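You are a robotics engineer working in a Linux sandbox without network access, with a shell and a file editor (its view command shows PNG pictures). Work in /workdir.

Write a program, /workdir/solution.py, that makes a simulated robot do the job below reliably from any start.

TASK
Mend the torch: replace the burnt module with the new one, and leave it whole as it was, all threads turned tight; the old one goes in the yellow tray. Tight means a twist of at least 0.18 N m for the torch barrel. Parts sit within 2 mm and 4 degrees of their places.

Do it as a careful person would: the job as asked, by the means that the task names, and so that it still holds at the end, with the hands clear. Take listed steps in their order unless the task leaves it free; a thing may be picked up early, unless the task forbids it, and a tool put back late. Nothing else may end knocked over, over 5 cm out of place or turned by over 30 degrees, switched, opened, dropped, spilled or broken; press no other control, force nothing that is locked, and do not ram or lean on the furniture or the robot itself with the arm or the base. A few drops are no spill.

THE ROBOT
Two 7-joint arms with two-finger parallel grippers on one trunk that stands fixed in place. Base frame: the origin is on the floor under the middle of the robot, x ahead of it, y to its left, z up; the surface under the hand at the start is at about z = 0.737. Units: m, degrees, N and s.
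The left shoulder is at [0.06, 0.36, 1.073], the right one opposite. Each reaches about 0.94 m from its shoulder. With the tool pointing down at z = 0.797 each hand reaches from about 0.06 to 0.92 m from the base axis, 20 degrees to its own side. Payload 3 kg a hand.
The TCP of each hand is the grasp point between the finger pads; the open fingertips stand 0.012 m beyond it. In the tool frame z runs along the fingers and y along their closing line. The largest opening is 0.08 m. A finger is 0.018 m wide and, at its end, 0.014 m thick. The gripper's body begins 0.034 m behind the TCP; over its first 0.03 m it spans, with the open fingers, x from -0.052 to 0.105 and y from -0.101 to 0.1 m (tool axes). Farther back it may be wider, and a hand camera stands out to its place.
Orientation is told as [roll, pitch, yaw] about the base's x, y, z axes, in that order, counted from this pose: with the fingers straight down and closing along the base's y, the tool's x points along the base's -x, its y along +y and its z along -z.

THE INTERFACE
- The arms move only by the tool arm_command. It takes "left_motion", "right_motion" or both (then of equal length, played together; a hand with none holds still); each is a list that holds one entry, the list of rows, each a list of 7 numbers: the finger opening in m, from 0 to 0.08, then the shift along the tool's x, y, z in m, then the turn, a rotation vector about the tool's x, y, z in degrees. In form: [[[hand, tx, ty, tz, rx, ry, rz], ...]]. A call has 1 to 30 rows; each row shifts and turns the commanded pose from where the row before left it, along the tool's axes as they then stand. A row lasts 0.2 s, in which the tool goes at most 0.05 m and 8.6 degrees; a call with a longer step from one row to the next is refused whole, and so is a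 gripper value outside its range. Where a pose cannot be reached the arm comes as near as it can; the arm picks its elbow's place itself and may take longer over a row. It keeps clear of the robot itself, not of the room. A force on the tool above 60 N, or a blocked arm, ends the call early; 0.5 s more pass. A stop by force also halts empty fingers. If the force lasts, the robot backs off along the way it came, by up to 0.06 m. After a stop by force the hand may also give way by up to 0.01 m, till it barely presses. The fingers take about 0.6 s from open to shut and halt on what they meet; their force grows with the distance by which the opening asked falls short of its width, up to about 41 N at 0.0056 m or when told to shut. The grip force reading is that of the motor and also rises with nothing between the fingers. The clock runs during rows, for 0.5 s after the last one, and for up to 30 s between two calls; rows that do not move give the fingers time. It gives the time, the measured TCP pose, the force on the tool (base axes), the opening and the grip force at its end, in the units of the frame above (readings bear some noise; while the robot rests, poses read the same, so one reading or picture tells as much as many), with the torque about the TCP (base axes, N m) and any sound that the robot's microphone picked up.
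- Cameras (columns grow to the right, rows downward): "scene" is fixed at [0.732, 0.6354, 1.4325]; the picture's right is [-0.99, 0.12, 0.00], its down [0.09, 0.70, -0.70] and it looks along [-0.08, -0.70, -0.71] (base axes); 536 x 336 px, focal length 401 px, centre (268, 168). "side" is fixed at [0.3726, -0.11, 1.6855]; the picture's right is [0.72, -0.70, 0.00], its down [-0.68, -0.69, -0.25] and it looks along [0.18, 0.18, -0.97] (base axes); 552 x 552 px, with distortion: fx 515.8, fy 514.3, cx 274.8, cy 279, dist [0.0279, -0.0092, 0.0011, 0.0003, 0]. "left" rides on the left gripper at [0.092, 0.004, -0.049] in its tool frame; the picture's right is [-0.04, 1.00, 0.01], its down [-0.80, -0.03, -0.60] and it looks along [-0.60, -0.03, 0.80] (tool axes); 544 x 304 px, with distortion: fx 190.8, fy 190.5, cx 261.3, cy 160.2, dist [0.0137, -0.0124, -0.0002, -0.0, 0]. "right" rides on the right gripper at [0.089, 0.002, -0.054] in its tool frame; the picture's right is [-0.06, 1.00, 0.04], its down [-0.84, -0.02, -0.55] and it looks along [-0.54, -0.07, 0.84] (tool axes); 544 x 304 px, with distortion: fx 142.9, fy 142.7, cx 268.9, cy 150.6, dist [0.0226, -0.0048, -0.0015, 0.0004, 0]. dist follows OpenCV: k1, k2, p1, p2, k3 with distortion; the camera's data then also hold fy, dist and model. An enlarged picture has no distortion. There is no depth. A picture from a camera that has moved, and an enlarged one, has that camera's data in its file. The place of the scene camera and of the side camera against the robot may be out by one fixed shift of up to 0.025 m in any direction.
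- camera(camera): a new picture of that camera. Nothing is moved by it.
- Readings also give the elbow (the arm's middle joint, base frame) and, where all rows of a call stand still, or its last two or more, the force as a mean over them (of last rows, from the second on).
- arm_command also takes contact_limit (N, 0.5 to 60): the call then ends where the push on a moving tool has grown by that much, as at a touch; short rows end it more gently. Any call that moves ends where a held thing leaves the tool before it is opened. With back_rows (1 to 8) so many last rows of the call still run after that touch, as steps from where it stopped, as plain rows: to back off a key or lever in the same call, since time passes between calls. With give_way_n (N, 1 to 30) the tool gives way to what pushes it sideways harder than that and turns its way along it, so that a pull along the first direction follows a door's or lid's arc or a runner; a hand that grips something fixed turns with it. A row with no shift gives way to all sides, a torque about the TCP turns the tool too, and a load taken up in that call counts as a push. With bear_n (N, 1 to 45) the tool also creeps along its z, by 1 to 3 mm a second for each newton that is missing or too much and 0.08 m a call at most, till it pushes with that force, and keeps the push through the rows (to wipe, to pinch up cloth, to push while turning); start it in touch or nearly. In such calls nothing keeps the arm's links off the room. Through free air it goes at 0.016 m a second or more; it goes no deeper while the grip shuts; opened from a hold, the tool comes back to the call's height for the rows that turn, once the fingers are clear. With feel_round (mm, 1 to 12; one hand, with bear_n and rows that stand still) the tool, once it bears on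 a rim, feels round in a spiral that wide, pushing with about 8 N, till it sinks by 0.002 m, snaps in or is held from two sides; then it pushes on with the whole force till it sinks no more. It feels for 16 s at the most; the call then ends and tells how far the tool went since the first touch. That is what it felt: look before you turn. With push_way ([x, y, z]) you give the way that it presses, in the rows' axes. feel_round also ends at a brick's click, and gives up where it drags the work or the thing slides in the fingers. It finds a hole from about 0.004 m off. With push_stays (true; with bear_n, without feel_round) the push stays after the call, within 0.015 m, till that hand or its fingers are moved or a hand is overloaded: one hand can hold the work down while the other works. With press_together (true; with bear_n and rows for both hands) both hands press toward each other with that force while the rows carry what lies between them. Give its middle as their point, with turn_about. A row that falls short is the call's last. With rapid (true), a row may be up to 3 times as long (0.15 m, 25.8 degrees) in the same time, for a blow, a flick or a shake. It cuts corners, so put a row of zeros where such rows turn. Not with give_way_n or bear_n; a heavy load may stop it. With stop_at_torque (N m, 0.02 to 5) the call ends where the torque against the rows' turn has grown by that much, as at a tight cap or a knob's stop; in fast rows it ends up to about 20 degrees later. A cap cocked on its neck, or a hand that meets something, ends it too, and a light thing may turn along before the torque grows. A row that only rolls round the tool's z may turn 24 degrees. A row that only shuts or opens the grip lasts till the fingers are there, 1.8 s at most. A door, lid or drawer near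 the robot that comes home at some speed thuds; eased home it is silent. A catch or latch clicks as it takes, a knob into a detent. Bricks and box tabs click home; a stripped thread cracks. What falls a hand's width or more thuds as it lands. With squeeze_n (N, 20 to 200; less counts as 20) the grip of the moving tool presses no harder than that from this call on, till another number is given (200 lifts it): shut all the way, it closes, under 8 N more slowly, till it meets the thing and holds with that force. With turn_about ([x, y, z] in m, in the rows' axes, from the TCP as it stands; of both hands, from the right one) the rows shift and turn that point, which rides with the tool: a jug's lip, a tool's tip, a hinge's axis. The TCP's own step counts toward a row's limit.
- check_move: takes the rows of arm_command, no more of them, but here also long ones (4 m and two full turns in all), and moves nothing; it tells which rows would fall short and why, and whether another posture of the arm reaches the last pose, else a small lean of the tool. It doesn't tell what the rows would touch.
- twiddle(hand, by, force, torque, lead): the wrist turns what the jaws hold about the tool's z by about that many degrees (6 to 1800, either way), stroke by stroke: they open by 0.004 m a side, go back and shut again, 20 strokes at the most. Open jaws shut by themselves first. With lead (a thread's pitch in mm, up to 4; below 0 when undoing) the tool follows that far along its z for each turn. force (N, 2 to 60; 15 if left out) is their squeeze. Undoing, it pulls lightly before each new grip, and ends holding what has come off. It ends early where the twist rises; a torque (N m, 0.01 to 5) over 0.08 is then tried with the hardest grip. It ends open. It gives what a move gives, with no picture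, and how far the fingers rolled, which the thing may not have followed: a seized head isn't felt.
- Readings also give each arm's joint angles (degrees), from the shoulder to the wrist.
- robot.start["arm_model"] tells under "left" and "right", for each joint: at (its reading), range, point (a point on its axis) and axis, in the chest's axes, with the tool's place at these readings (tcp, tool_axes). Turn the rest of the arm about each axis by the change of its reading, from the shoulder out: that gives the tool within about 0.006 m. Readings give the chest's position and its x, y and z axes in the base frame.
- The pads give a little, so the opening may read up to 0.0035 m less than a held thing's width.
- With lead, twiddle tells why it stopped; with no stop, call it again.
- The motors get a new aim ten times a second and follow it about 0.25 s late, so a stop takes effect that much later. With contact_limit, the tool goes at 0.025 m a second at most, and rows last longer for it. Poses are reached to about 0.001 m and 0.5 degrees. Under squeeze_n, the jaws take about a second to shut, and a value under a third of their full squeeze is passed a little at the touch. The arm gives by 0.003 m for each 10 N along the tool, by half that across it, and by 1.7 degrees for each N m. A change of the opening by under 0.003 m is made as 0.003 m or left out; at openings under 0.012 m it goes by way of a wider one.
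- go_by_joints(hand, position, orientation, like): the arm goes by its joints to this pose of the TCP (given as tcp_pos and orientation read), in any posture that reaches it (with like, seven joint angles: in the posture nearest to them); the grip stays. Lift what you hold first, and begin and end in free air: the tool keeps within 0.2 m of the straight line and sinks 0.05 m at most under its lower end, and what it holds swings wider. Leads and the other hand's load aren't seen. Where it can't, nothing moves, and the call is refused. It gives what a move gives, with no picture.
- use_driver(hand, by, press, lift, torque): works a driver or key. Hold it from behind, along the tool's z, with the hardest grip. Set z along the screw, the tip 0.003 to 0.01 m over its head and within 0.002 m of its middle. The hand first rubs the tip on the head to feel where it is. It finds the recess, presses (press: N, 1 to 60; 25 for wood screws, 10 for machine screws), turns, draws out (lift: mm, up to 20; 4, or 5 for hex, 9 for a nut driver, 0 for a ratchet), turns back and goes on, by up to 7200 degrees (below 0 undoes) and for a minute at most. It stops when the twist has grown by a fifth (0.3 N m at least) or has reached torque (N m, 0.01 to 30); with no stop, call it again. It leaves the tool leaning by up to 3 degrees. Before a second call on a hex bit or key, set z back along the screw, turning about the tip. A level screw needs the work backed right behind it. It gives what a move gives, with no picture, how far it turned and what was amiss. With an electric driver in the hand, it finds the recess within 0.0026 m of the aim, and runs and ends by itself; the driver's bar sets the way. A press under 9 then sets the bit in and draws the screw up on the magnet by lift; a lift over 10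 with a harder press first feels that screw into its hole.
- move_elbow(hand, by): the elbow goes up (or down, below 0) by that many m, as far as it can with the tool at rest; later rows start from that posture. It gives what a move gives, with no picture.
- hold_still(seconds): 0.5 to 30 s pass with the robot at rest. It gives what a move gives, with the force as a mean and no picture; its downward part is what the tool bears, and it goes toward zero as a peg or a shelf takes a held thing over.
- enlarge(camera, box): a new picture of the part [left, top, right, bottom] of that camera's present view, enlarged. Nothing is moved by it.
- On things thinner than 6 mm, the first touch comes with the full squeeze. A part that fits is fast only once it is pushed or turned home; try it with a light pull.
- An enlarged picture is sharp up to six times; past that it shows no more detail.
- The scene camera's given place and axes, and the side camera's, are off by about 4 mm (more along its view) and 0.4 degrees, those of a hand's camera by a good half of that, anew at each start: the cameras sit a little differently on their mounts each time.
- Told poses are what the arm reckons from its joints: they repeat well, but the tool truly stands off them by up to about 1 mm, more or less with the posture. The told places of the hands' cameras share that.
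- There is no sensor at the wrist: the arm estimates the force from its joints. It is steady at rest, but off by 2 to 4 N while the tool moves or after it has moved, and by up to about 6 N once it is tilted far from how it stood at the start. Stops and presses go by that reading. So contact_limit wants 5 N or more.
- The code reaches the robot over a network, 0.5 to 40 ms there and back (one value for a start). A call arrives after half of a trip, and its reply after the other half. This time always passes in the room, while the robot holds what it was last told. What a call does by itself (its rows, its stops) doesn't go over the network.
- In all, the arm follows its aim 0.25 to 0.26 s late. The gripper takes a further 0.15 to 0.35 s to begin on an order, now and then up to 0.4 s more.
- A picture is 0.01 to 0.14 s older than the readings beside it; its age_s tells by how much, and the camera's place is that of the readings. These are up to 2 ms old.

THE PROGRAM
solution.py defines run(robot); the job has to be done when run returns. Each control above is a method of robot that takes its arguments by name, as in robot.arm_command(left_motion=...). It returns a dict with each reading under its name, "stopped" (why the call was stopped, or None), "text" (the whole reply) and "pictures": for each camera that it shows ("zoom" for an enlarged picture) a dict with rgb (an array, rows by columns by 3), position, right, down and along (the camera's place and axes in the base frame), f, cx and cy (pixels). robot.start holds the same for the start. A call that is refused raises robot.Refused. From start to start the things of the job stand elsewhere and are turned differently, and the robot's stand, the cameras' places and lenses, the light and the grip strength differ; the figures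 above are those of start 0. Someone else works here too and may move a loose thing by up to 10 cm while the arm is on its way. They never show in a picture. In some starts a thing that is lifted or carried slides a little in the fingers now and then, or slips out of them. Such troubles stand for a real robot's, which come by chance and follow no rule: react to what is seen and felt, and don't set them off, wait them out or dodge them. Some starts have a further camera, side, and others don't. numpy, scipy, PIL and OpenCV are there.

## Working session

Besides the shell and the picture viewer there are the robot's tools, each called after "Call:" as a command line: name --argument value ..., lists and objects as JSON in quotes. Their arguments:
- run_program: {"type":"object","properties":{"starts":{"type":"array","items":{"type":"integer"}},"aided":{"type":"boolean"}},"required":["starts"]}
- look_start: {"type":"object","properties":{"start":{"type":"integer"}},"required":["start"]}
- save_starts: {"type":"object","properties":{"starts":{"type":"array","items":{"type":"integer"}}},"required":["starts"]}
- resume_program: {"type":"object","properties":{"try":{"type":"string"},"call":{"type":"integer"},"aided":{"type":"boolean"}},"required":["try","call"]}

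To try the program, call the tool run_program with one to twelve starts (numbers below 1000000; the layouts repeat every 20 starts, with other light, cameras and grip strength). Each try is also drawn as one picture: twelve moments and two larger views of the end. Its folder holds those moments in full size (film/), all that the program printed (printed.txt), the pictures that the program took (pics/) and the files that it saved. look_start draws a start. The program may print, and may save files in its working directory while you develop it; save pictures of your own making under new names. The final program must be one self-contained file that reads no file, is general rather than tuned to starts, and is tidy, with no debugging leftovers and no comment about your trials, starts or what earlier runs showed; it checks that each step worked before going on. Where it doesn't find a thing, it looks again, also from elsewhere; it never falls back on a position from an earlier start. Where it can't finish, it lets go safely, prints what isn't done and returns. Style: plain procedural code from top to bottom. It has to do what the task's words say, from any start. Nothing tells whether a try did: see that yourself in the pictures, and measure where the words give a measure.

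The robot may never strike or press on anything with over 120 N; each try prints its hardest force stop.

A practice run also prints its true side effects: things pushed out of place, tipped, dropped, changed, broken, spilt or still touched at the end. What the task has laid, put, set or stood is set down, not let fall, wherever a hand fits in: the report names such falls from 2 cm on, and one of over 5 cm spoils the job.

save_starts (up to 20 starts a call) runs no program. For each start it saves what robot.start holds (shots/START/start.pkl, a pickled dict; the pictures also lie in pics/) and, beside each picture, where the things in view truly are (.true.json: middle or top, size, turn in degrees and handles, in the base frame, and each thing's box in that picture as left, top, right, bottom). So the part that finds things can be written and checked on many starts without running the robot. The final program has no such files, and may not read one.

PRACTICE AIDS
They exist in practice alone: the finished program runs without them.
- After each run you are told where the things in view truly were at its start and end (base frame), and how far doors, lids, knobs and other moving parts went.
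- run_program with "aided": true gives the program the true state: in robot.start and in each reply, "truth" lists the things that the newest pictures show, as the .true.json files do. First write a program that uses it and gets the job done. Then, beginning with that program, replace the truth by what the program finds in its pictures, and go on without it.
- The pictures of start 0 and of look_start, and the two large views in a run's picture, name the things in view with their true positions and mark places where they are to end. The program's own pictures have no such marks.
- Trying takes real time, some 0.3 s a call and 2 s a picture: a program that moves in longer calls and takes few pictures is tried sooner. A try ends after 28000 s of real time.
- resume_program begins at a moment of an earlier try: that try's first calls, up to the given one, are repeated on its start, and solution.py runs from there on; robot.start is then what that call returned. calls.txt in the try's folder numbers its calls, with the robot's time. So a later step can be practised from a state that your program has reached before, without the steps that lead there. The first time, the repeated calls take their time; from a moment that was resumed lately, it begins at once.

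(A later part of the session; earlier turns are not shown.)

Call:
run_program --starts '[56,57,61,62,63,64,65,66]' --aided true

```text
start 56: the program ran to its end; ended at 497 s after 312 calls; force stops 0; side effects: none; picture: runs/040_start56/film.png
truly, at the start (base frame, m): new module middle [0.344, -0.067, 0.757], turned 161.0 degrees; torch reflector middle [0.442, 0.077, 0.817], turned -89.0 degrees; torch lens middle [0.442, 0.077, 0.833], turned -89.0 degrees; torch barrel middle [0.442, 0.077, 0.813], turned -89.0 degrees; yellow tray top [0.482, -0.023, 0.748], turned 179.0 degrees; tea jar middle [0.505, 0.285, 0.795], turned -177.0 degrees; leaflet middle [0.688, -0.004, 0.877], turned -96.0 degrees; tumbler middle [0.719, -0.338, 0.79], turned -158.0 degrees; torch case middle [0.442, 0.077, 0.772], turned -89.0 degrees; red lock peg middle [0.361, 0.446, 0.764], turned -89.0 degrees; yellow tray middle [0.482, -0.023, 0.755], turned 179.0 degrees; flat brown box right lid wing middle [0.548, -0.399, 0.746], turned to 0.0 degrees (shut 90.0, open 0.0); flat brown box lid flap middle [0.438, -0.31, 0.746], turned to 0.0 degrees (shut 90.0, open 0.0); leaflet middle [0.662, 0.69, 0.877], turned -99.0 degrees
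truly, at the end (base frame, m): new module middle [0.442, 0.078, 0.799], turned 174.0 degrees; torch reflector middle [0.443, 0.078, 0.817], turned -125.0 degrees; torch lens middle [0.442, 0.078, 0.833], turned -124.0 degrees; torch barrel middle [0.442, 0.077, 0.813], turned 117.0 degrees; burnt module middle [0.486, -0.024, 0.761], turned -140.0 degrees; yellow tray top [0.482, -0.023, 0.748], turned 179.0 degrees; torch case middle [0.442, 0.077, 0.772], turned -89.0 degrees; yellow tray middle [0.482, -0.023, 0.755], turned 179.0 degrees; leaflet middle [0.688, -0.004, 0.877], turned -96.0 degrees; tea jar middle [0.505, 0.285, 0.795], turned -177.0 degrees; flat brown box left side middle [0.325, -0.607, 0.746], turned to 0.0 degrees (shut 90.0, open 0.0); flat brown box left back ear middle [0.323, -0.504, 0.746], turned to 0.0 degrees (shut 90.0, open 0.0); flat brown box middle [0.443, -0.605, 0.746], turned 1.0 degrees; flat brown box back wall middle [0.441, -0.501, 0.746], turned to -0.0 degrees (shut 90.0, open 0.0); flat brown box left front ear middle [0.327, -0.712, 0.746], turned to -0.0 degrees (shut 90.0, open 0.0); flat brown box left lid wing middle [0.331, -0.402, 0.746], turned to 0.0 degrees (shut 90.0, open 0.0)
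truly, parts that move: flat brown box right lid wing turns from 90 (shut) to 0 (open) degrees: 0 at the start, 0 to 0 on the way, 0 at the end; flat brown box lid flap turns from 90 (shut) to 0 (open) degrees: 0 at the start, 0 to 0 on the way, 0 at the end; flat brown box left back ear turns from 90 (shut) to 0 (open) degrees: 0 at the start, 0 to 0 on the way, 0 at the end; flat brown box back wall turns from 90 (shut) to 0 (open) degrees: -0 at the start, -0 to -0 on the way, -0 at the end; flat brown box left lid wing turns from 90 (shut) to 0 (open) degrees: 0 at the start, 0 to 0 on the way, 0 at the end; flat brown box lid turns from 90 (shut) to 0 (open) degrees: 0 at the start, 0 to 0 on the way, 0 at the end; flat brown box right side turns from 90 (shut) to 0 (open) degrees: 0 at the start, 0 to 0 on the way, 0 at the end; flat brown box right back ear turns from 90 (shut) to 0 (open) degrees: 0 at the start, 0 to 0 on the way, 0 at the end
The torch is mended and the burnt module is in the tray.

start 57: the program ran to its end; ended at 534 s after 327 calls; force stops 0; side effects: none; picture: runs/040_start57/film.png
truly, at the start (base frame, m): new module middle [0.464, 0.151, 0.748], turned -140.0 degrees; torch reflector middle [0.448, 0.061, 0.813], turned -83.0 degrees; torch lens middle [0.448, 0.061, 0.831], turned -83.0 degrees; torch barrel middle [0.448, 0.061, 0.809], turned -83.0 degrees; burnt module middle [0.448, 0.061, 0.794], turned -83.0 degrees; yellow tray top [0.418, -0.147, 0.738], turned 146.0 degrees; green vacuum flask middle [0.464, 0.455, 0.849], turned -142.0 degrees; tea jar middle [0.628, -0.246, 0.785], turned -93.0 degrees; flat brown box right lid wing middle [0.601, -0.402, 0.735], turned to 0.0 degrees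 (shut 90.0, open 0.0); leaflet middle [0.687, 0.122, 0.867], turned -75.0 degrees; red lock peg middle [0.331, 0.416, 0.755], turned -83.0 degrees; flat brown box lid flap middle [0.482, -0.325, 0.735], turned to 0.0 degrees (shut 90.0, open 0.0); flat brown box lid middle [0.493, -0.418, 0.735], turned to 0.0 degrees (shut 90.0, open 0.0); flat brown box right back ear middle [0.622, -0.502, 0.735], turned to 0.0 degrees (shut 90.0, open 0.0); yellow tray middle [0.418, -0.147, 0.744], turned 146.0 degrees; torch case middle [0.448, 0.061, 0.764], turned -83.0 degrees
truly, at the end (base frame, m): new module middle [0.448, 0.061, 0.794], turned -57.0 degrees; torch reflector middle [0.448, 0.061, 0.813], turned -51.0 degrees; torch lens middle [0.448, 0.061, 0.831], turned -52.0 degrees; torch barrel middle [0.448, 0.061, 0.809], turned -90.0 degrees; burnt module middle [0.416, -0.15, 0.752], turned 172.0 degrees; yellow tray top [0.418, -0.147, 0.738], turned 146.0 degrees; torch case middle [0.448, 0.061, 0.764], turned -83.0 degrees; leaflet middle [0.687, 0.122, 0.867], turned -75.0 degrees; flat brown box left back ear middle [0.387, -0.529, 0.735], turned to 0.0 degrees (shut 90.0, open 0.0); flat brown box left side middle [0.399, -0.631, 0.735], turned to 0.0 degrees (shut 90.0, open 0.0); yellow tray middle [0.418, -0.147, 0.744], turned 146.0 degrees; flat brown box left lid wing middle [0.385, -0.427, 0.735], turned to 0.0 degrees (shut 90.0, open 0.0); flat brown box back wall middle [0.504, -0.515, 0.735], turned to -0.0 degrees (shut 90.0, open 0.0); flat brown box middle [0.516, -0.618, 0.735], turned 7.0 degrees; flat brown box left front ear middle [0.411, -0.736, 0.735], turned to -0.0 degrees (shut 90.0, open 0.0); flat brown box lid middle [0.493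, -0.418, 0.735], turned to 0.0 degrees (shut 90.0, open 0.0)
truly, parts that move: flat brown box right lid wing turns from 90 (shut) to 0 (open) degrees: 0 at the start, 0 to 0 on the way, 0 at the end; flat brown box lid flap turns from 90 (shut) to 0 (open) degrees: 0 at the start, 0 to 0 on the way, 0 at the end; flat brown box lid turns from 90 (shut) to 0 (open) degrees: 0 at the start, 0 to 0 on the way, 0 at the end; flat brown box right back ear turns from 90 (shut) to 0 (open) degrees: 0 at the start, 0 to 0 on the way, 0 at the end; flat brown box left side turns from 90 (shut) to 0 (open) degrees: 0 at the start, 0 to 0 on the way, 0 at the end; flat brown box left lid wing turns from 90 (shut) to 0 (open) degrees: 0 at the start, 0 to 0 on the way, 0 at the end; flat brown box back wall turns from 90 (shut) to 0 (open) degrees: -0 at the start, -0 to -0 on the way, -0 at the end; flat brown box front wall turns from 90 (shut) to 0 (open) degrees: -0 at the start, -0 to -0 on the way, -0 at the end
The torch is mended and the burnt module is in the tray.

start 61: the program ran to its end; ended at 531 s after 321 calls; force stops 0; side effects: none; picture: runs/040_start61/film.png
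truly, at the start (base frame, m): new module middle [0.495, -0.078, 0.753], turned -49.0 degrees; torch reflector middle [0.436, 0.067, 0.818], turned -92.0 degrees; torch lens middle [0.436, 0.067, 0.836], turned -92.0 degrees; torch barrel middle [0.436, 0.067, 0.814], turned -92.0 degrees; burnt module middle [0.436, 0.067, 0.799], turned -92.0 degrees; yellow tray top [0.331, 0.05, 0.743], turned 180.0 degrees; torch case middle [0.436, 0.067, 0.769], turned -92.0 degrees; leaflet middle [0.644, -0.001, 0.872], turned -93.0 degrees; wire middle [0.38, 0.463, 0.83], turned to -0.0 degrees (shut 0.0, open 80.0); plastic cup middle [0.722, -0.364, 0.804], turned 126.0 degrees; wire middle [0.379, 0.463, 0.806], turned to -0.0 degrees (shut 0.0, open 80.0); wire middle [0.381, 0.491, 0.83], turned to -0.0 degrees (shut 0.0, open 80.0); red lock peg middle [0.376, 0.435, 0.76], turned -92.0 degrees; wire middle [0.38, 0.491, 0.806], turned to -0.0 degrees (shut 0.0, open 80.0); thick yellow wire middle [0.378, 0.463, 0.769], turned -92.0 degrees; wire middle [0.382, 0.519, 0.83], turned to -0.0 degrees (shut 0.0, open 80.0)
truly, at the end (base frame, m): new module middle [0.437, 0.067, 0.799], turned -61.0 degrees; torch reflector middle [0.437, 0.067, 0.818], turned -118.0 degrees; torch lens middle [0.437, 0.067, 0.836], turned -118.0 degrees; torch barrel middle [0.436, 0.067, 0.814], turned -69.0 degrees; burnt module middle [0.324, 0.05, 0.758], turned -86.0 degrees; yellow tray top [0.331, 0.05, 0.743], turned 180.0 degrees; torch case middle [0.436, 0.067, 0.769], turned -92.0 degrees; leaflet middle [0.644, -0.001, 0.872], turned -93.0 degrees; yellow tray middle [0.331, 0.05, 0.751], turned 180.0 degrees; flat brown box back wall middle [0.403, -0.51, 0.741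], turned to -0.0 degrees (shut 90.0, open 0.0); flat brown box middle [0.399, -0.614, 0.741], turned -2.0 degrees; flat brown box left back ear middle [0.286, -0.506, 0.741], turned to 0.0 degrees (shut 90.0, open 0.0); flat brown box left side middle [0.281, -0.609, 0.741], turned to 0.0 degrees (shut 90.0, open 0.0); flat brown box lid middle [0.407, -0.412, 0.741], turned to 0.0 degrees (shut 90.0, open 0.0); flat brown box front wall middle [0.395, -0.717, 0.741], turned to -0.0 degrees (shut 90.0, open 0.0); flat brown box left lid wing middle [0.299, -0.405, 0.741], turned to 0.0 degrees (shut 90.0, open 0.0)
truly, parts that move: wire turns from 0 (shut) to 80 (open) degrees: -0 at the start, -0 to -0 on the way, -0 at the end; wire turns from 0 (shut) to 80 (open) degrees: -0 at the start, -0 to -0 on the way, -0 at the end; wire turns from 0 (shut) to 80 (open) degrees: -0 at the start, -0 to -0 on the way, -0 at the end; wire turns from 0 (shut) to 80 (open) degrees: -0 at the start, -0 to -0 on the way, -0 at the end; wire turns from 0 (shut) to 80 (open) degrees: -0 at the start, -0 to -0 on the way, -0 at the end; flat brown box back wall turns from 90 (shut) to 0 (open) degrees: -0 at the start, -0 to -0 on the way, -0 at the end; flat brown box left back ear turns from 90 (shut) to 0 (open) degrees: 0 at the start, 0 to 0 on the way, 0 at the end; flat brown box left side turns from 90 (shut) to 0 (open) degrees: 0 at the start, 0 to 0 on the way, 0 at the end
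The torch is mended and the burnt module is in the tray.

start 62: the program ran to its end; ended at 494 s after 309 calls; force stops 0; side effects: none; picture: runs/040_start62/film.png
truly, at the start (base frame, m): new module middle [0.462, -0.194, 0.749], turned -83.0 degrees; torch reflector middle [0.555, 0.093, 0.815], turned -96.0 degrees; torch lens middle [0.555, 0.093, 0.832], turned -96.0 degrees; torch barrel middle [0.555, 0.093, 0.81], turned -96.0 degrees; burnt module middle [0.555, 0.093, 0.795], turned -96.0 degrees; yellow tray top [0.433, 0.061, 0.738], turned -137.0 degrees; plastic cup middle [0.637, 0.3, 0.8], turned 115.0 degrees; flat brown box lid flap middle [0.505, -0.29, 0.736], turned to 0.0 degrees (shut 90.0, open 0.0); tea jar middle [0.495, 0.294, 0.785], turned 145.0 degrees; leaflet middle [0.758, -0.054, 0.867], turned -86.0 degrees; wire middle [0.52, 0.496, 0.817], turned to 0.0 degrees (shut 0.0, open 80.0); wire middle [0.522, 0.521, 0.817], turned to 0.0 degrees (shut 0.0, open 80.0); flat brown box lid middle [0.495, -0.383, 0.736], turned to 0.0 degrees (shut 90.0, open 0.0); wire middle [0.525, 0.547, 0.817], turned to 0.0 degrees (shut 0.0, open 80.0); flat brown box right lid wing middle [0.603, -0.392, 0.736], turned to 0.0 degrees (shut 90.0, open 0.0); torch case middle [0.555, 0.093, 0.765], turned -96.0 degrees
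truly, at the end (base frame, m): new module middle [0.555, 0.094, 0.795], turned -13.0 degrees; torch reflector middle [0.555, 0.094, 0.815], turned -106.0 degrees; torch lens middle [0.555, 0.094, 0.832], turned -106.0 degrees; torch barrel middle [0.555, 0.093, 0.81], turned 94.0 degrees; burnt module middle [0.43, 0.06, 0.753], turned -104.0 degrees; yellow tray top [0.433, 0.061, 0.738], turned -137.0 degrees; torch case middle [0.555, 0.093, 0.765], turned -95.0 degrees; tea jar middle [0.495, 0.294, 0.785], turned 145.0 degrees; yellow tray middle [0.433, 0.061, 0.745], turned -137.0 degrees; leaflet middle [0.758, -0.054, 0.867], turned -86.0 degrees; plastic cup middle [0.637, 0.3, 0.8], turned 115.0 degrees; flat brown box left side middle [0.357, -0.571, 0.736], turned to 0.0 degrees (shut 90.0, open 0.0); flat brown box left back ear middle [0.368, -0.469, 0.736], turned to 0.0 degrees (shut 90.0, open 0.0); flat brown box middle [0.474, -0.584, 0.736], turned -6.0 degrees; flat brown box left front ear middle [0.346, -0.676, 0.736], turned to -0.0 degrees (shut 90.0, open 0.0); flat brown box back wall middle [0.485, -0.481, 0.736], turned to -0.0 degrees (shut 90.0, open 0.0)
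truly, parts that move: flat brown box lid flap turns from 90 (shut) to 0 (open) degrees: 0 at the start, 0 to 0 on the way, 0 at the end; wire turns from 0 (shut) to 80 (open) degrees: 0 at the start, 0 to 0 on the way, 0 at the end; wire turns from 0 (shut) to 80 (open) degrees: 0 at the start, 0 to 0 on the way, 0 at the end; flat brown box lid turns from 90 (shut) to 0 (open) degrees: 0 at the start, 0 to 0 on the way, 0 at the end; wire turns from 0 (shut) to 80 (open) degrees: 0 at the start, 0 to 0 on the way, 0 at the end; flat brown box right lid wing turns from 90 (shut) to 0 (open) degrees: 0 at the start, 0 to 0 on the way, 0 at the end; wire turns from 0 (shut) to 80 (open) degrees: 0 at the start, 0 to 0 on the way, 0 at the end; flat brown box left side turns from 90 (shut) to 0 (open) degrees: 0 at the start, 0 to 0 on the way, 0 at the end
The torch is mended and the burnt module is in the tray.

start 63: the program ran to its end; ended at 722 s after 475 calls; force stops 0; side effects: none; picture: runs/040_start63/film.png
truly, at the start (base frame, m): new module middle [0.508, -0.08, 0.748], turned 92.0 degrees; torch reflector middle [0.516, 0.059, 0.809], turned -90.0 degrees; torch lens middle [0.516, 0.059, 0.826], turned -90.0 degrees; torch barrel middle [0.516, 0.059, 0.805], turned -90.0 degrees; burnt module middle [0.516, 0.059, 0.791], turned -90.0 degrees; yellow tray top [0.41, 0.055, 0.738], turned 113.0 degrees; tumbler middle [0.515, 0.282, 0.78], turned -13.0 degrees; wire middle [0.446, 0.453, 0.823], turned to -0.0 degrees (shut 0.0, open 80.0); wire middle [0.445, 0.453, 0.8], turned to -0.0 degrees (shut 0.0, open 80.0); wire middle [0.446, 0.48, 0.823], turned to -0.0 degrees (shut 0.0, open 80.0); torch case middle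 [0.516, 0.059, 0.763], turned -90.0 degrees; leaflet middle [0.701, 0.019, 0.867], turned -98.0 degrees; tea jar middle [0.752, -0.348, 0.785], turned -133.0 degrees; red lock peg middle [0.443, 0.426, 0.755], turned -90.0 degrees; wire middle [0.445, 0.48, 0.8], turned to -0.0 degrees (shut 0.0, open 80.0); thick yellow wire middle [0.444, 0.453, 0.763], turned -90.0 degrees
truly, at the end (base frame, m): new module middle [0.516, 0.059, 0.791], turned -145.0 degrees; torch reflector middle [0.517, 0.059, 0.809], turned 26.0 degrees; torch lens middle [0.517, 0.058, 0.826], turned 26.0 degrees; torch barrel middle [0.516, 0.059, 0.805], turned 56.0 degrees; burnt module middle [0.404, 0.056, 0.751], turned -51.0 degrees; yellow tray top [0.41, 0.055, 0.738], turned 113.0 degrees; torch case middle [0.516, 0.059, 0.763], turned -89.0 degrees; leaflet middle [0.701, 0.019, 0.867], turned -98.0 degrees; yellow tray middle [0.41, 0.055, 0.744], turned 113.0 degrees; tumbler middle [0.515, 0.282, 0.78], turned -13.0 degrees; flat brown box left back ear middle [0.386, -0.52, 0.736], turned to 0.0 degrees (shut 90.0, open 0.0); flat brown box left side middle [0.385, -0.622, 0.736], turned to 0.0 degrees (shut 90.0, open 0.0); flat brown box left lid wing middle [0.396, -0.418, 0.736], turned to 0.0 degrees (shut 90.0, open 0.0); flat brown box back wall middle [0.504, -0.52, 0.736], turned to -0.0 degrees (shut 90.0, open 0.0); flat brown box middle [0.503, -0.623, 0.736], turned 0.0 degrees; flat brown box left front ear middle [0.385, -0.728, 0.736], turned to -0.0 degrees (shut 90.0, open 0.0)
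truly, parts that move: wire turns from 0 (shut) to 80 (open) degrees: -0 at the start, -0 to -0 on the way, -0 at the end; wire turns from 0 (shut) to 80 (open) degrees: -0 at the start, -0 to -0 on the way, -0 at the end; wire turns from 0 (shut) to 80 (open) degrees: -0 at the start, -0 to -0 on the way, -0 at the end; wire turns from 0 (shut) to 80 (open) degrees: -0 at the start, -0 to -0 on the way, -0 at the end; wire turns from 0 (shut) to 80 (open) degrees: -0 at the start, -0 to -0 on the way, -0 at the end; flat brown box left lid wing turns from 90 (shut) to 0 (open) degrees: 0 at the start, 0 to 0 on the way, 0 at the end; flat brown box back wall turns from 90 (shut) to 0 (open) degrees: -0 at the start, -0 to -0 on the way, -0 at the end; flat brown box lid turns from 90 (shut) to 0 (open) degrees: 0 at the start, 0 to 0 on the way, 0 at the end
Trouble: stopped in row 5 (left hand): the held thing left the tool; the comman
Trouble: the fingers did not get round the new module
The torch is mended and the burnt module is in the tray.

start 64: the program ran to its end; ended at 525 s after 326 calls; force stops 0; side effects: none; picture: runs/040_start64/film.png
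truly, at the start (base frame, m): new module middle [0.39, -0.236, 0.744], turned -28.0 degrees; torch reflector middle [0.463, 0.007, 0.804], turned -97.0 degrees; torch lens middle [0.463, 0.007, 0.819], turned -97.0 degrees; torch barrel middle [0.463, 0.007, 0.8], turned -97.0 degrees; burnt module middle [0.463, 0.007, 0.786], turned -97.0 degrees; yellow tray top [0.354, -0.073, 0.735], turned 146.0 degrees; tumbler middle [0.562, 0.355, 0.777], turned -140.0 degrees; leaflet middle [0.636, -0.039, 0.863], turned -96.0 degrees; tea jar middle [0.736, -0.394, 0.781], turned -27.0 degrees; torch case middle [0.463, 0.007, 0.758], turned -97.0 degrees; flat brown box lid flap middle [0.408, -0.376, 0.732], turned to 0.0 degrees (shut 90.0, open 0.0); flat brown box right lid wing middle [0.506, -0.479, 0.732], turned to 0.0 degrees (shut 90.0, open 0.0); flat brown box lid middle [0.398, -0.469, 0.732], turned to 0.0 degrees (shut 90.0, open 0.0); flat brown box right back ear middle [0.503, -0.581, 0.732], turned to 0.0 degrees (shut 90.0, open 0.0); flat brown box back wall middle [0.386, -0.566, 0.732], turned to -0.0 degrees (shut 90.0, open 0.0); flat brown box left lid wing middle [0.29, -0.453, 0.732], turned to 0.0 degrees (shut 90.0, open 0.0)
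truly, at the end (base frame, m): new module middle [0.464, 0.008, 0.786], turned -51.0 degrees; torch reflector middle [0.464, 0.008, 0.804], turned -104.0 degrees; torch lens middle [0.464, 0.008, 0.819], turned -104.0 degrees; torch barrel middle [0.463, 0.007, 0.8], turned -94.0 degrees; burnt module middle [0.355, -0.075, 0.748], turned -57.0 degrees; yellow tray top [0.354, -0.073, 0.735], turned 146.0 degrees; leaflet middle [0.636, -0.039, 0.863], turned -96.0 degrees; torch case middle [0.463, 0.007, 0.758], turned -96.0 degrees; yellow tray middle [0.354, -0.073, 0.742], turned 146.0 degrees; flat brown box back wall middle [0.386, -0.566, 0.732], turned to -0.0 degrees (shut 90.0, open 0.0); flat brown box left back ear middle [0.269, -0.553, 0.732], turned to 0.0 degrees (shut 90.0, open 0.0); flat brown box lid middle [0.398, -0.469, 0.732], turned to 0.0 degrees (shut 90.0, open 0.0); flat brown box middle [0.374, -0.669, 0.732], turned -7.0 degrees; flat brown box left lid wing middle [0.29, -0.453, 0.732], turned to 0.0 degrees (shut 90.0, open 0.0); flat brown box left side middle [0.257, -0.655, 0.732], turned to 0.0 degrees (shut 90.0, open 0.0); flat brown box right back ear middle [0.503, -0.581, 0.732], turned to 0.0 degrees (shut 90.0, open 0.0)
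truly, parts that move: flat brown box lid flap turns from 90 (shut) to 0 (open) degrees: 0 at the start, 0 to 0 on the way, 0 at the end; flat brown box right lid wing turns from 90 (shut) to 0 (open) degrees: 0 at the start, 0 to 0 on the way, 0 at the end; flat brown box lid turns from 90 (shut) to 0 (open) degrees: 0 at the start, 0 to 0 on the way, 0 at the end; flat brown box right back ear turns from 90 (shut) to 0 (open) degrees: 0 at the start, 0 to 0 on the way, 0 at the end; flat brown box back wall turns from 90 (shut) to 0 (open) degrees: -0 at the start, -0 to -0 on the way, -0 at the end; flat brown box left lid wing turns from 90 (shut) to 0 (open) degrees: 0 at the start, 0 to 0 on the way, 0 at the end; flat brown box right side turns from 90 (shut) to 0 (open) degrees: 0 at the start, 0 to 0 on the way, 0 at the end; wire turns from 0 (shut) to 80 (open) degrees: -0 at the start, -0 to -0 on the way, -0 at the end
The torch is mended and the burnt module is in the tray.

start 65: the program ran to its end; ended at 558 s after 374 calls; force stops 0; side effects: none; picture: runs/040_start65/film.png
truly, at the start (base frame, m): new module middle [0.388, 0.141, 0.76], turned -121.0 degrees; torch reflector middle [0.493, 0.187, 0.824], turned -86.0 degrees; torch lens middle [0.493, 0.187, 0.84], turned -86.0 degrees; torch barrel middle [0.493, 0.187, 0.819], turned -86.0 degrees; yellow tray top [0.492, -0.012, 0.75], turned -113.0 degrees; wire middle [0.391, 0.572, 0.841], turned to 0.0 degrees (shut 0.0, open 80.0); tumbler middle [0.416, 0.406, 0.792], turned -42.0 degrees; wire middle [0.389, 0.601, 0.841], turned to 0.0 degrees (shut 0.0, open 80.0); wire middle [0.392, 0.572, 0.816], turned to 0.0 degrees (shut 0.0, open 80.0);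 wire middle [0.39, 0.601, 0.816], turned to 0.0 degrees (shut 0.0, open 80.0); wire middle [0.387, 0.63, 0.841], turned to 0.0 degrees (shut 0.0, open 80.0); red lock peg middle [0.396, 0.543, 0.768], turned -86.0 degrees; thick yellow wire middle [0.393, 0.572, 0.778], turned -86.0 degrees; wire middle [0.388, 0.63, 0.816], turned to 0.0 degrees (shut 0.0, open 80.0); wire middle [0.386, 0.659, 0.841], turned to 0.0 degrees (shut 0.0, open 80.0); thick grey wire middle [0.391, 0.601, 0.778], turned -86.0 degrees
truly, at the end (base frame, m): new module middle [0.493, 0.187, 0.805], turned -179.0 degrees; torch reflector middle [0.493, 0.187, 0.824], turned -94.0 degrees; torch lens middle [0.493, 0.186, 0.84], turned -93.0 degrees; torch barrel middle [0.493, 0.187, 0.819], turned -7.0 degrees; burnt module middle [0.49, -0.01, 0.764], turned -110.0 degrees; yellow tray top [0.492, -0.012, 0.75], turned -113.0 degrees; torch case middle [0.493, 0.187, 0.775], turned -86.0 degrees; leaflet middle [0.722, 0.184, 0.879], turned -77.0 degrees; flat brown box left front ear middle [0.415, -0.607, 0.748], turned to -0.0 degrees (shut 90.0, open 0.0); flat brown box left side middle [0.408, -0.502, 0.748], turned to 0.0 degrees (shut 90.0, open 0.0); tumbler middle [0.416, 0.406, 0.792], turned -42.0 degrees; yellow tray middle [0.492, -0.012, 0.757], turned -113.0 degrees; flat brown box left back ear middle [0.402, -0.399, 0.748], turned to 0.0 degrees (shut 90.0, open 0.0); flat brown box front wall middle [0.532, -0.598, 0.748], turned to -0.0 degrees (shut 90.0, open 0.0); flat brown box middle [0.526, -0.494, 0.748], turned 4.0 degrees; flat brown box wall top middle [0.534, -0.622, 0.748], turned to -0.0 degrees (shut 90.0, open 0.0)
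truly, parts that move: wire turns from 0 (shut) to 80 (open) degrees: 0 at the start, 0 to 0 on the way, 0 at the end; wire turns from 0 (shut) to 80 (open) degrees: 0 at the start, 0 to 0 on the way, 0 at the end; wire turns from 0 (shut) to 80 (open) degrees: 0 at the start, 0 to 0 on the way, 0 at the end; wire turns from 0 (shut) to 80 (open) degrees: 0 at the start, 0 to 0 on the way, 0 at the end; wire turns from 0 (shut) to 80 (open) degrees: 0 at the start, 0 to 0 on the way, 0 at the end; wire turns from 0 (shut) to 80 (open) degrees: 0 at the start, 0 to 0 on the way, 0 at the end; wire turns from 0 (shut) to 80 (open) degrees: 0 at the start, 0 to 0 on the way, 0 at the end; flat brown box left front ear turns from 90 (shut) to 0 (open) degrees: -0 at the start, -0 to -0 on the way, -0 at the end
Trouble: the barrel is not where it was
The torch is mended and the burnt module is in the tray.

start 66: the program ran to its end; ended at 495 s after 309 calls; force stops 0; side effects: none; picture: runs/040_start66/film.png
truly, at the start (base frame, m): new module middle [0.47, -0.047, 0.744], turned 2.0 degrees; torch reflector middle [0.519, 0.051, 0.803], turned -84.0 degrees; torch lens middle [0.519, 0.051, 0.819], turned -84.0 degrees; torch barrel middle [0.519, 0.051, 0.799], turned -84.0 degrees; yellow tray top [0.402, -0.124, 0.734], turned 11.0 degrees; tumbler middle [0.594, -0.246, 0.776], turned -55.0 degrees; leaflet middle [0.744, 0.026, 0.863], turned -72.0 degrees; flat brown box lid flap middle [0.548, -0.335, 0.732], turned to 0.0 degrees (shut 90.0, open 0.0); torch case middle [0.519, 0.051, 0.758], turned -84.0 degrees; flat brown box right lid wing middle [0.665, -0.415, 0.732], turned to 0.0 degrees (shut 90.0, open 0.0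); flat brown box lid middle [0.557, -0.428, 0.732], turned to 0.0 degrees (shut 90.0, open 0.0); wire middle [0.405, 0.464, 0.813], turned to -0.0 degrees (shut 0.0, open 80.0); yellow tray middle [0.402, -0.124, 0.741], turned 11.0 degrees; red lock peg middle [0.408, 0.414, 0.75], turned -84.0 degrees; wire middle [0.403, 0.489, 0.813], turned to -0.0 degrees (shut 0.0, open 80.0); thick yellow wire middle [0.406, 0.439, 0.758], turned -84.0 degrees
truly, at the end (base frame, m): new module middle [0.519, 0.051, 0.785], turned 93.0 degrees; torch reflector middle [0.519, 0.051, 0.803], turned -84.0 degrees; torch lens middle [0.52, 0.052, 0.819], turned -84.0 degrees; torch barrel middle [0.519, 0.051, 0.799], turned -3.0 degrees; burnt module middle [0.405, -0.126, 0.747], turned -152.0 degrees; yellow tray top [0.402, -0.124, 0.734], turned 11.0 degrees; torch case middle [0.519, 0.051, 0.758], turned -83.0 degrees; leaflet middle [0.744, 0.026, 0.863], turned -72.0 degrees; yellow tray middle [0.402, -0.124, 0.741], turned 11.0 degrees; flat brown box left back ear middle [0.45, -0.538, 0.732], turned to 0.0 degrees (shut 90.0, open 0.0); flat brown box left side middle [0.46, -0.64, 0.732], turned to 0.0 degrees (shut 90.0, open 0.0); flat brown box left lid wing middle [0.449, -0.436, 0.732], turned to 0.0 degrees (shut 90.0, open 0.0); tumbler middle [0.594, -0.246, 0.776], turned -55.0 degrees; flat brown box back wall middle [0.567, -0.526, 0.732], turned to -0.0 degrees (shut 90.0, open 0.0); flat brown box left front ear middle [0.47, -0.745, 0.732], turned to -0.0 degrees (shut 90.0, open 0.0); flat brown box middle [0.577, -0.628, 0.732], turned 6.0 degrees
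truly, parts that move: flat brown box lid flap turns from 90 (shut) to 0 (open) degrees: 0 at the start, 0 to 0 on the way, 0 at the end; flat brown box right lid wing turns from 90 (shut) to 0 (open) degrees: 0 at the start, 0 to 0 on the way, 0 at the end; flat brown box lid turns from 90 (shut) to 0 (open) degrees: 0 at the start, 0 to 0 on the way, 0 at the end; wire turns from 0 (shut) to 80 (open) degrees: -0 at the start, -0 to -0 on the way, -0 at the end; wire turns from 0 (shut) to 80 (open) degrees: -0 at the start, -0 to -0 on the way, -0 at the end; wire turns from 0 (shut) to 80 (open) degrees: -0 at the start, -0 to -0 on the way, -0 at the end; flat brown box left back ear turns from 90 (shut) to 0 (open) degrees: 0 at the start, 0 to 0 on the way, 0 at the end; flat brown box left side turns from 90 (shut) to 0 (open) degrees: 0 at the start, 0 to 0 on the way, 0 at the end
The torch is mended and the burnt module is in the tray.
```

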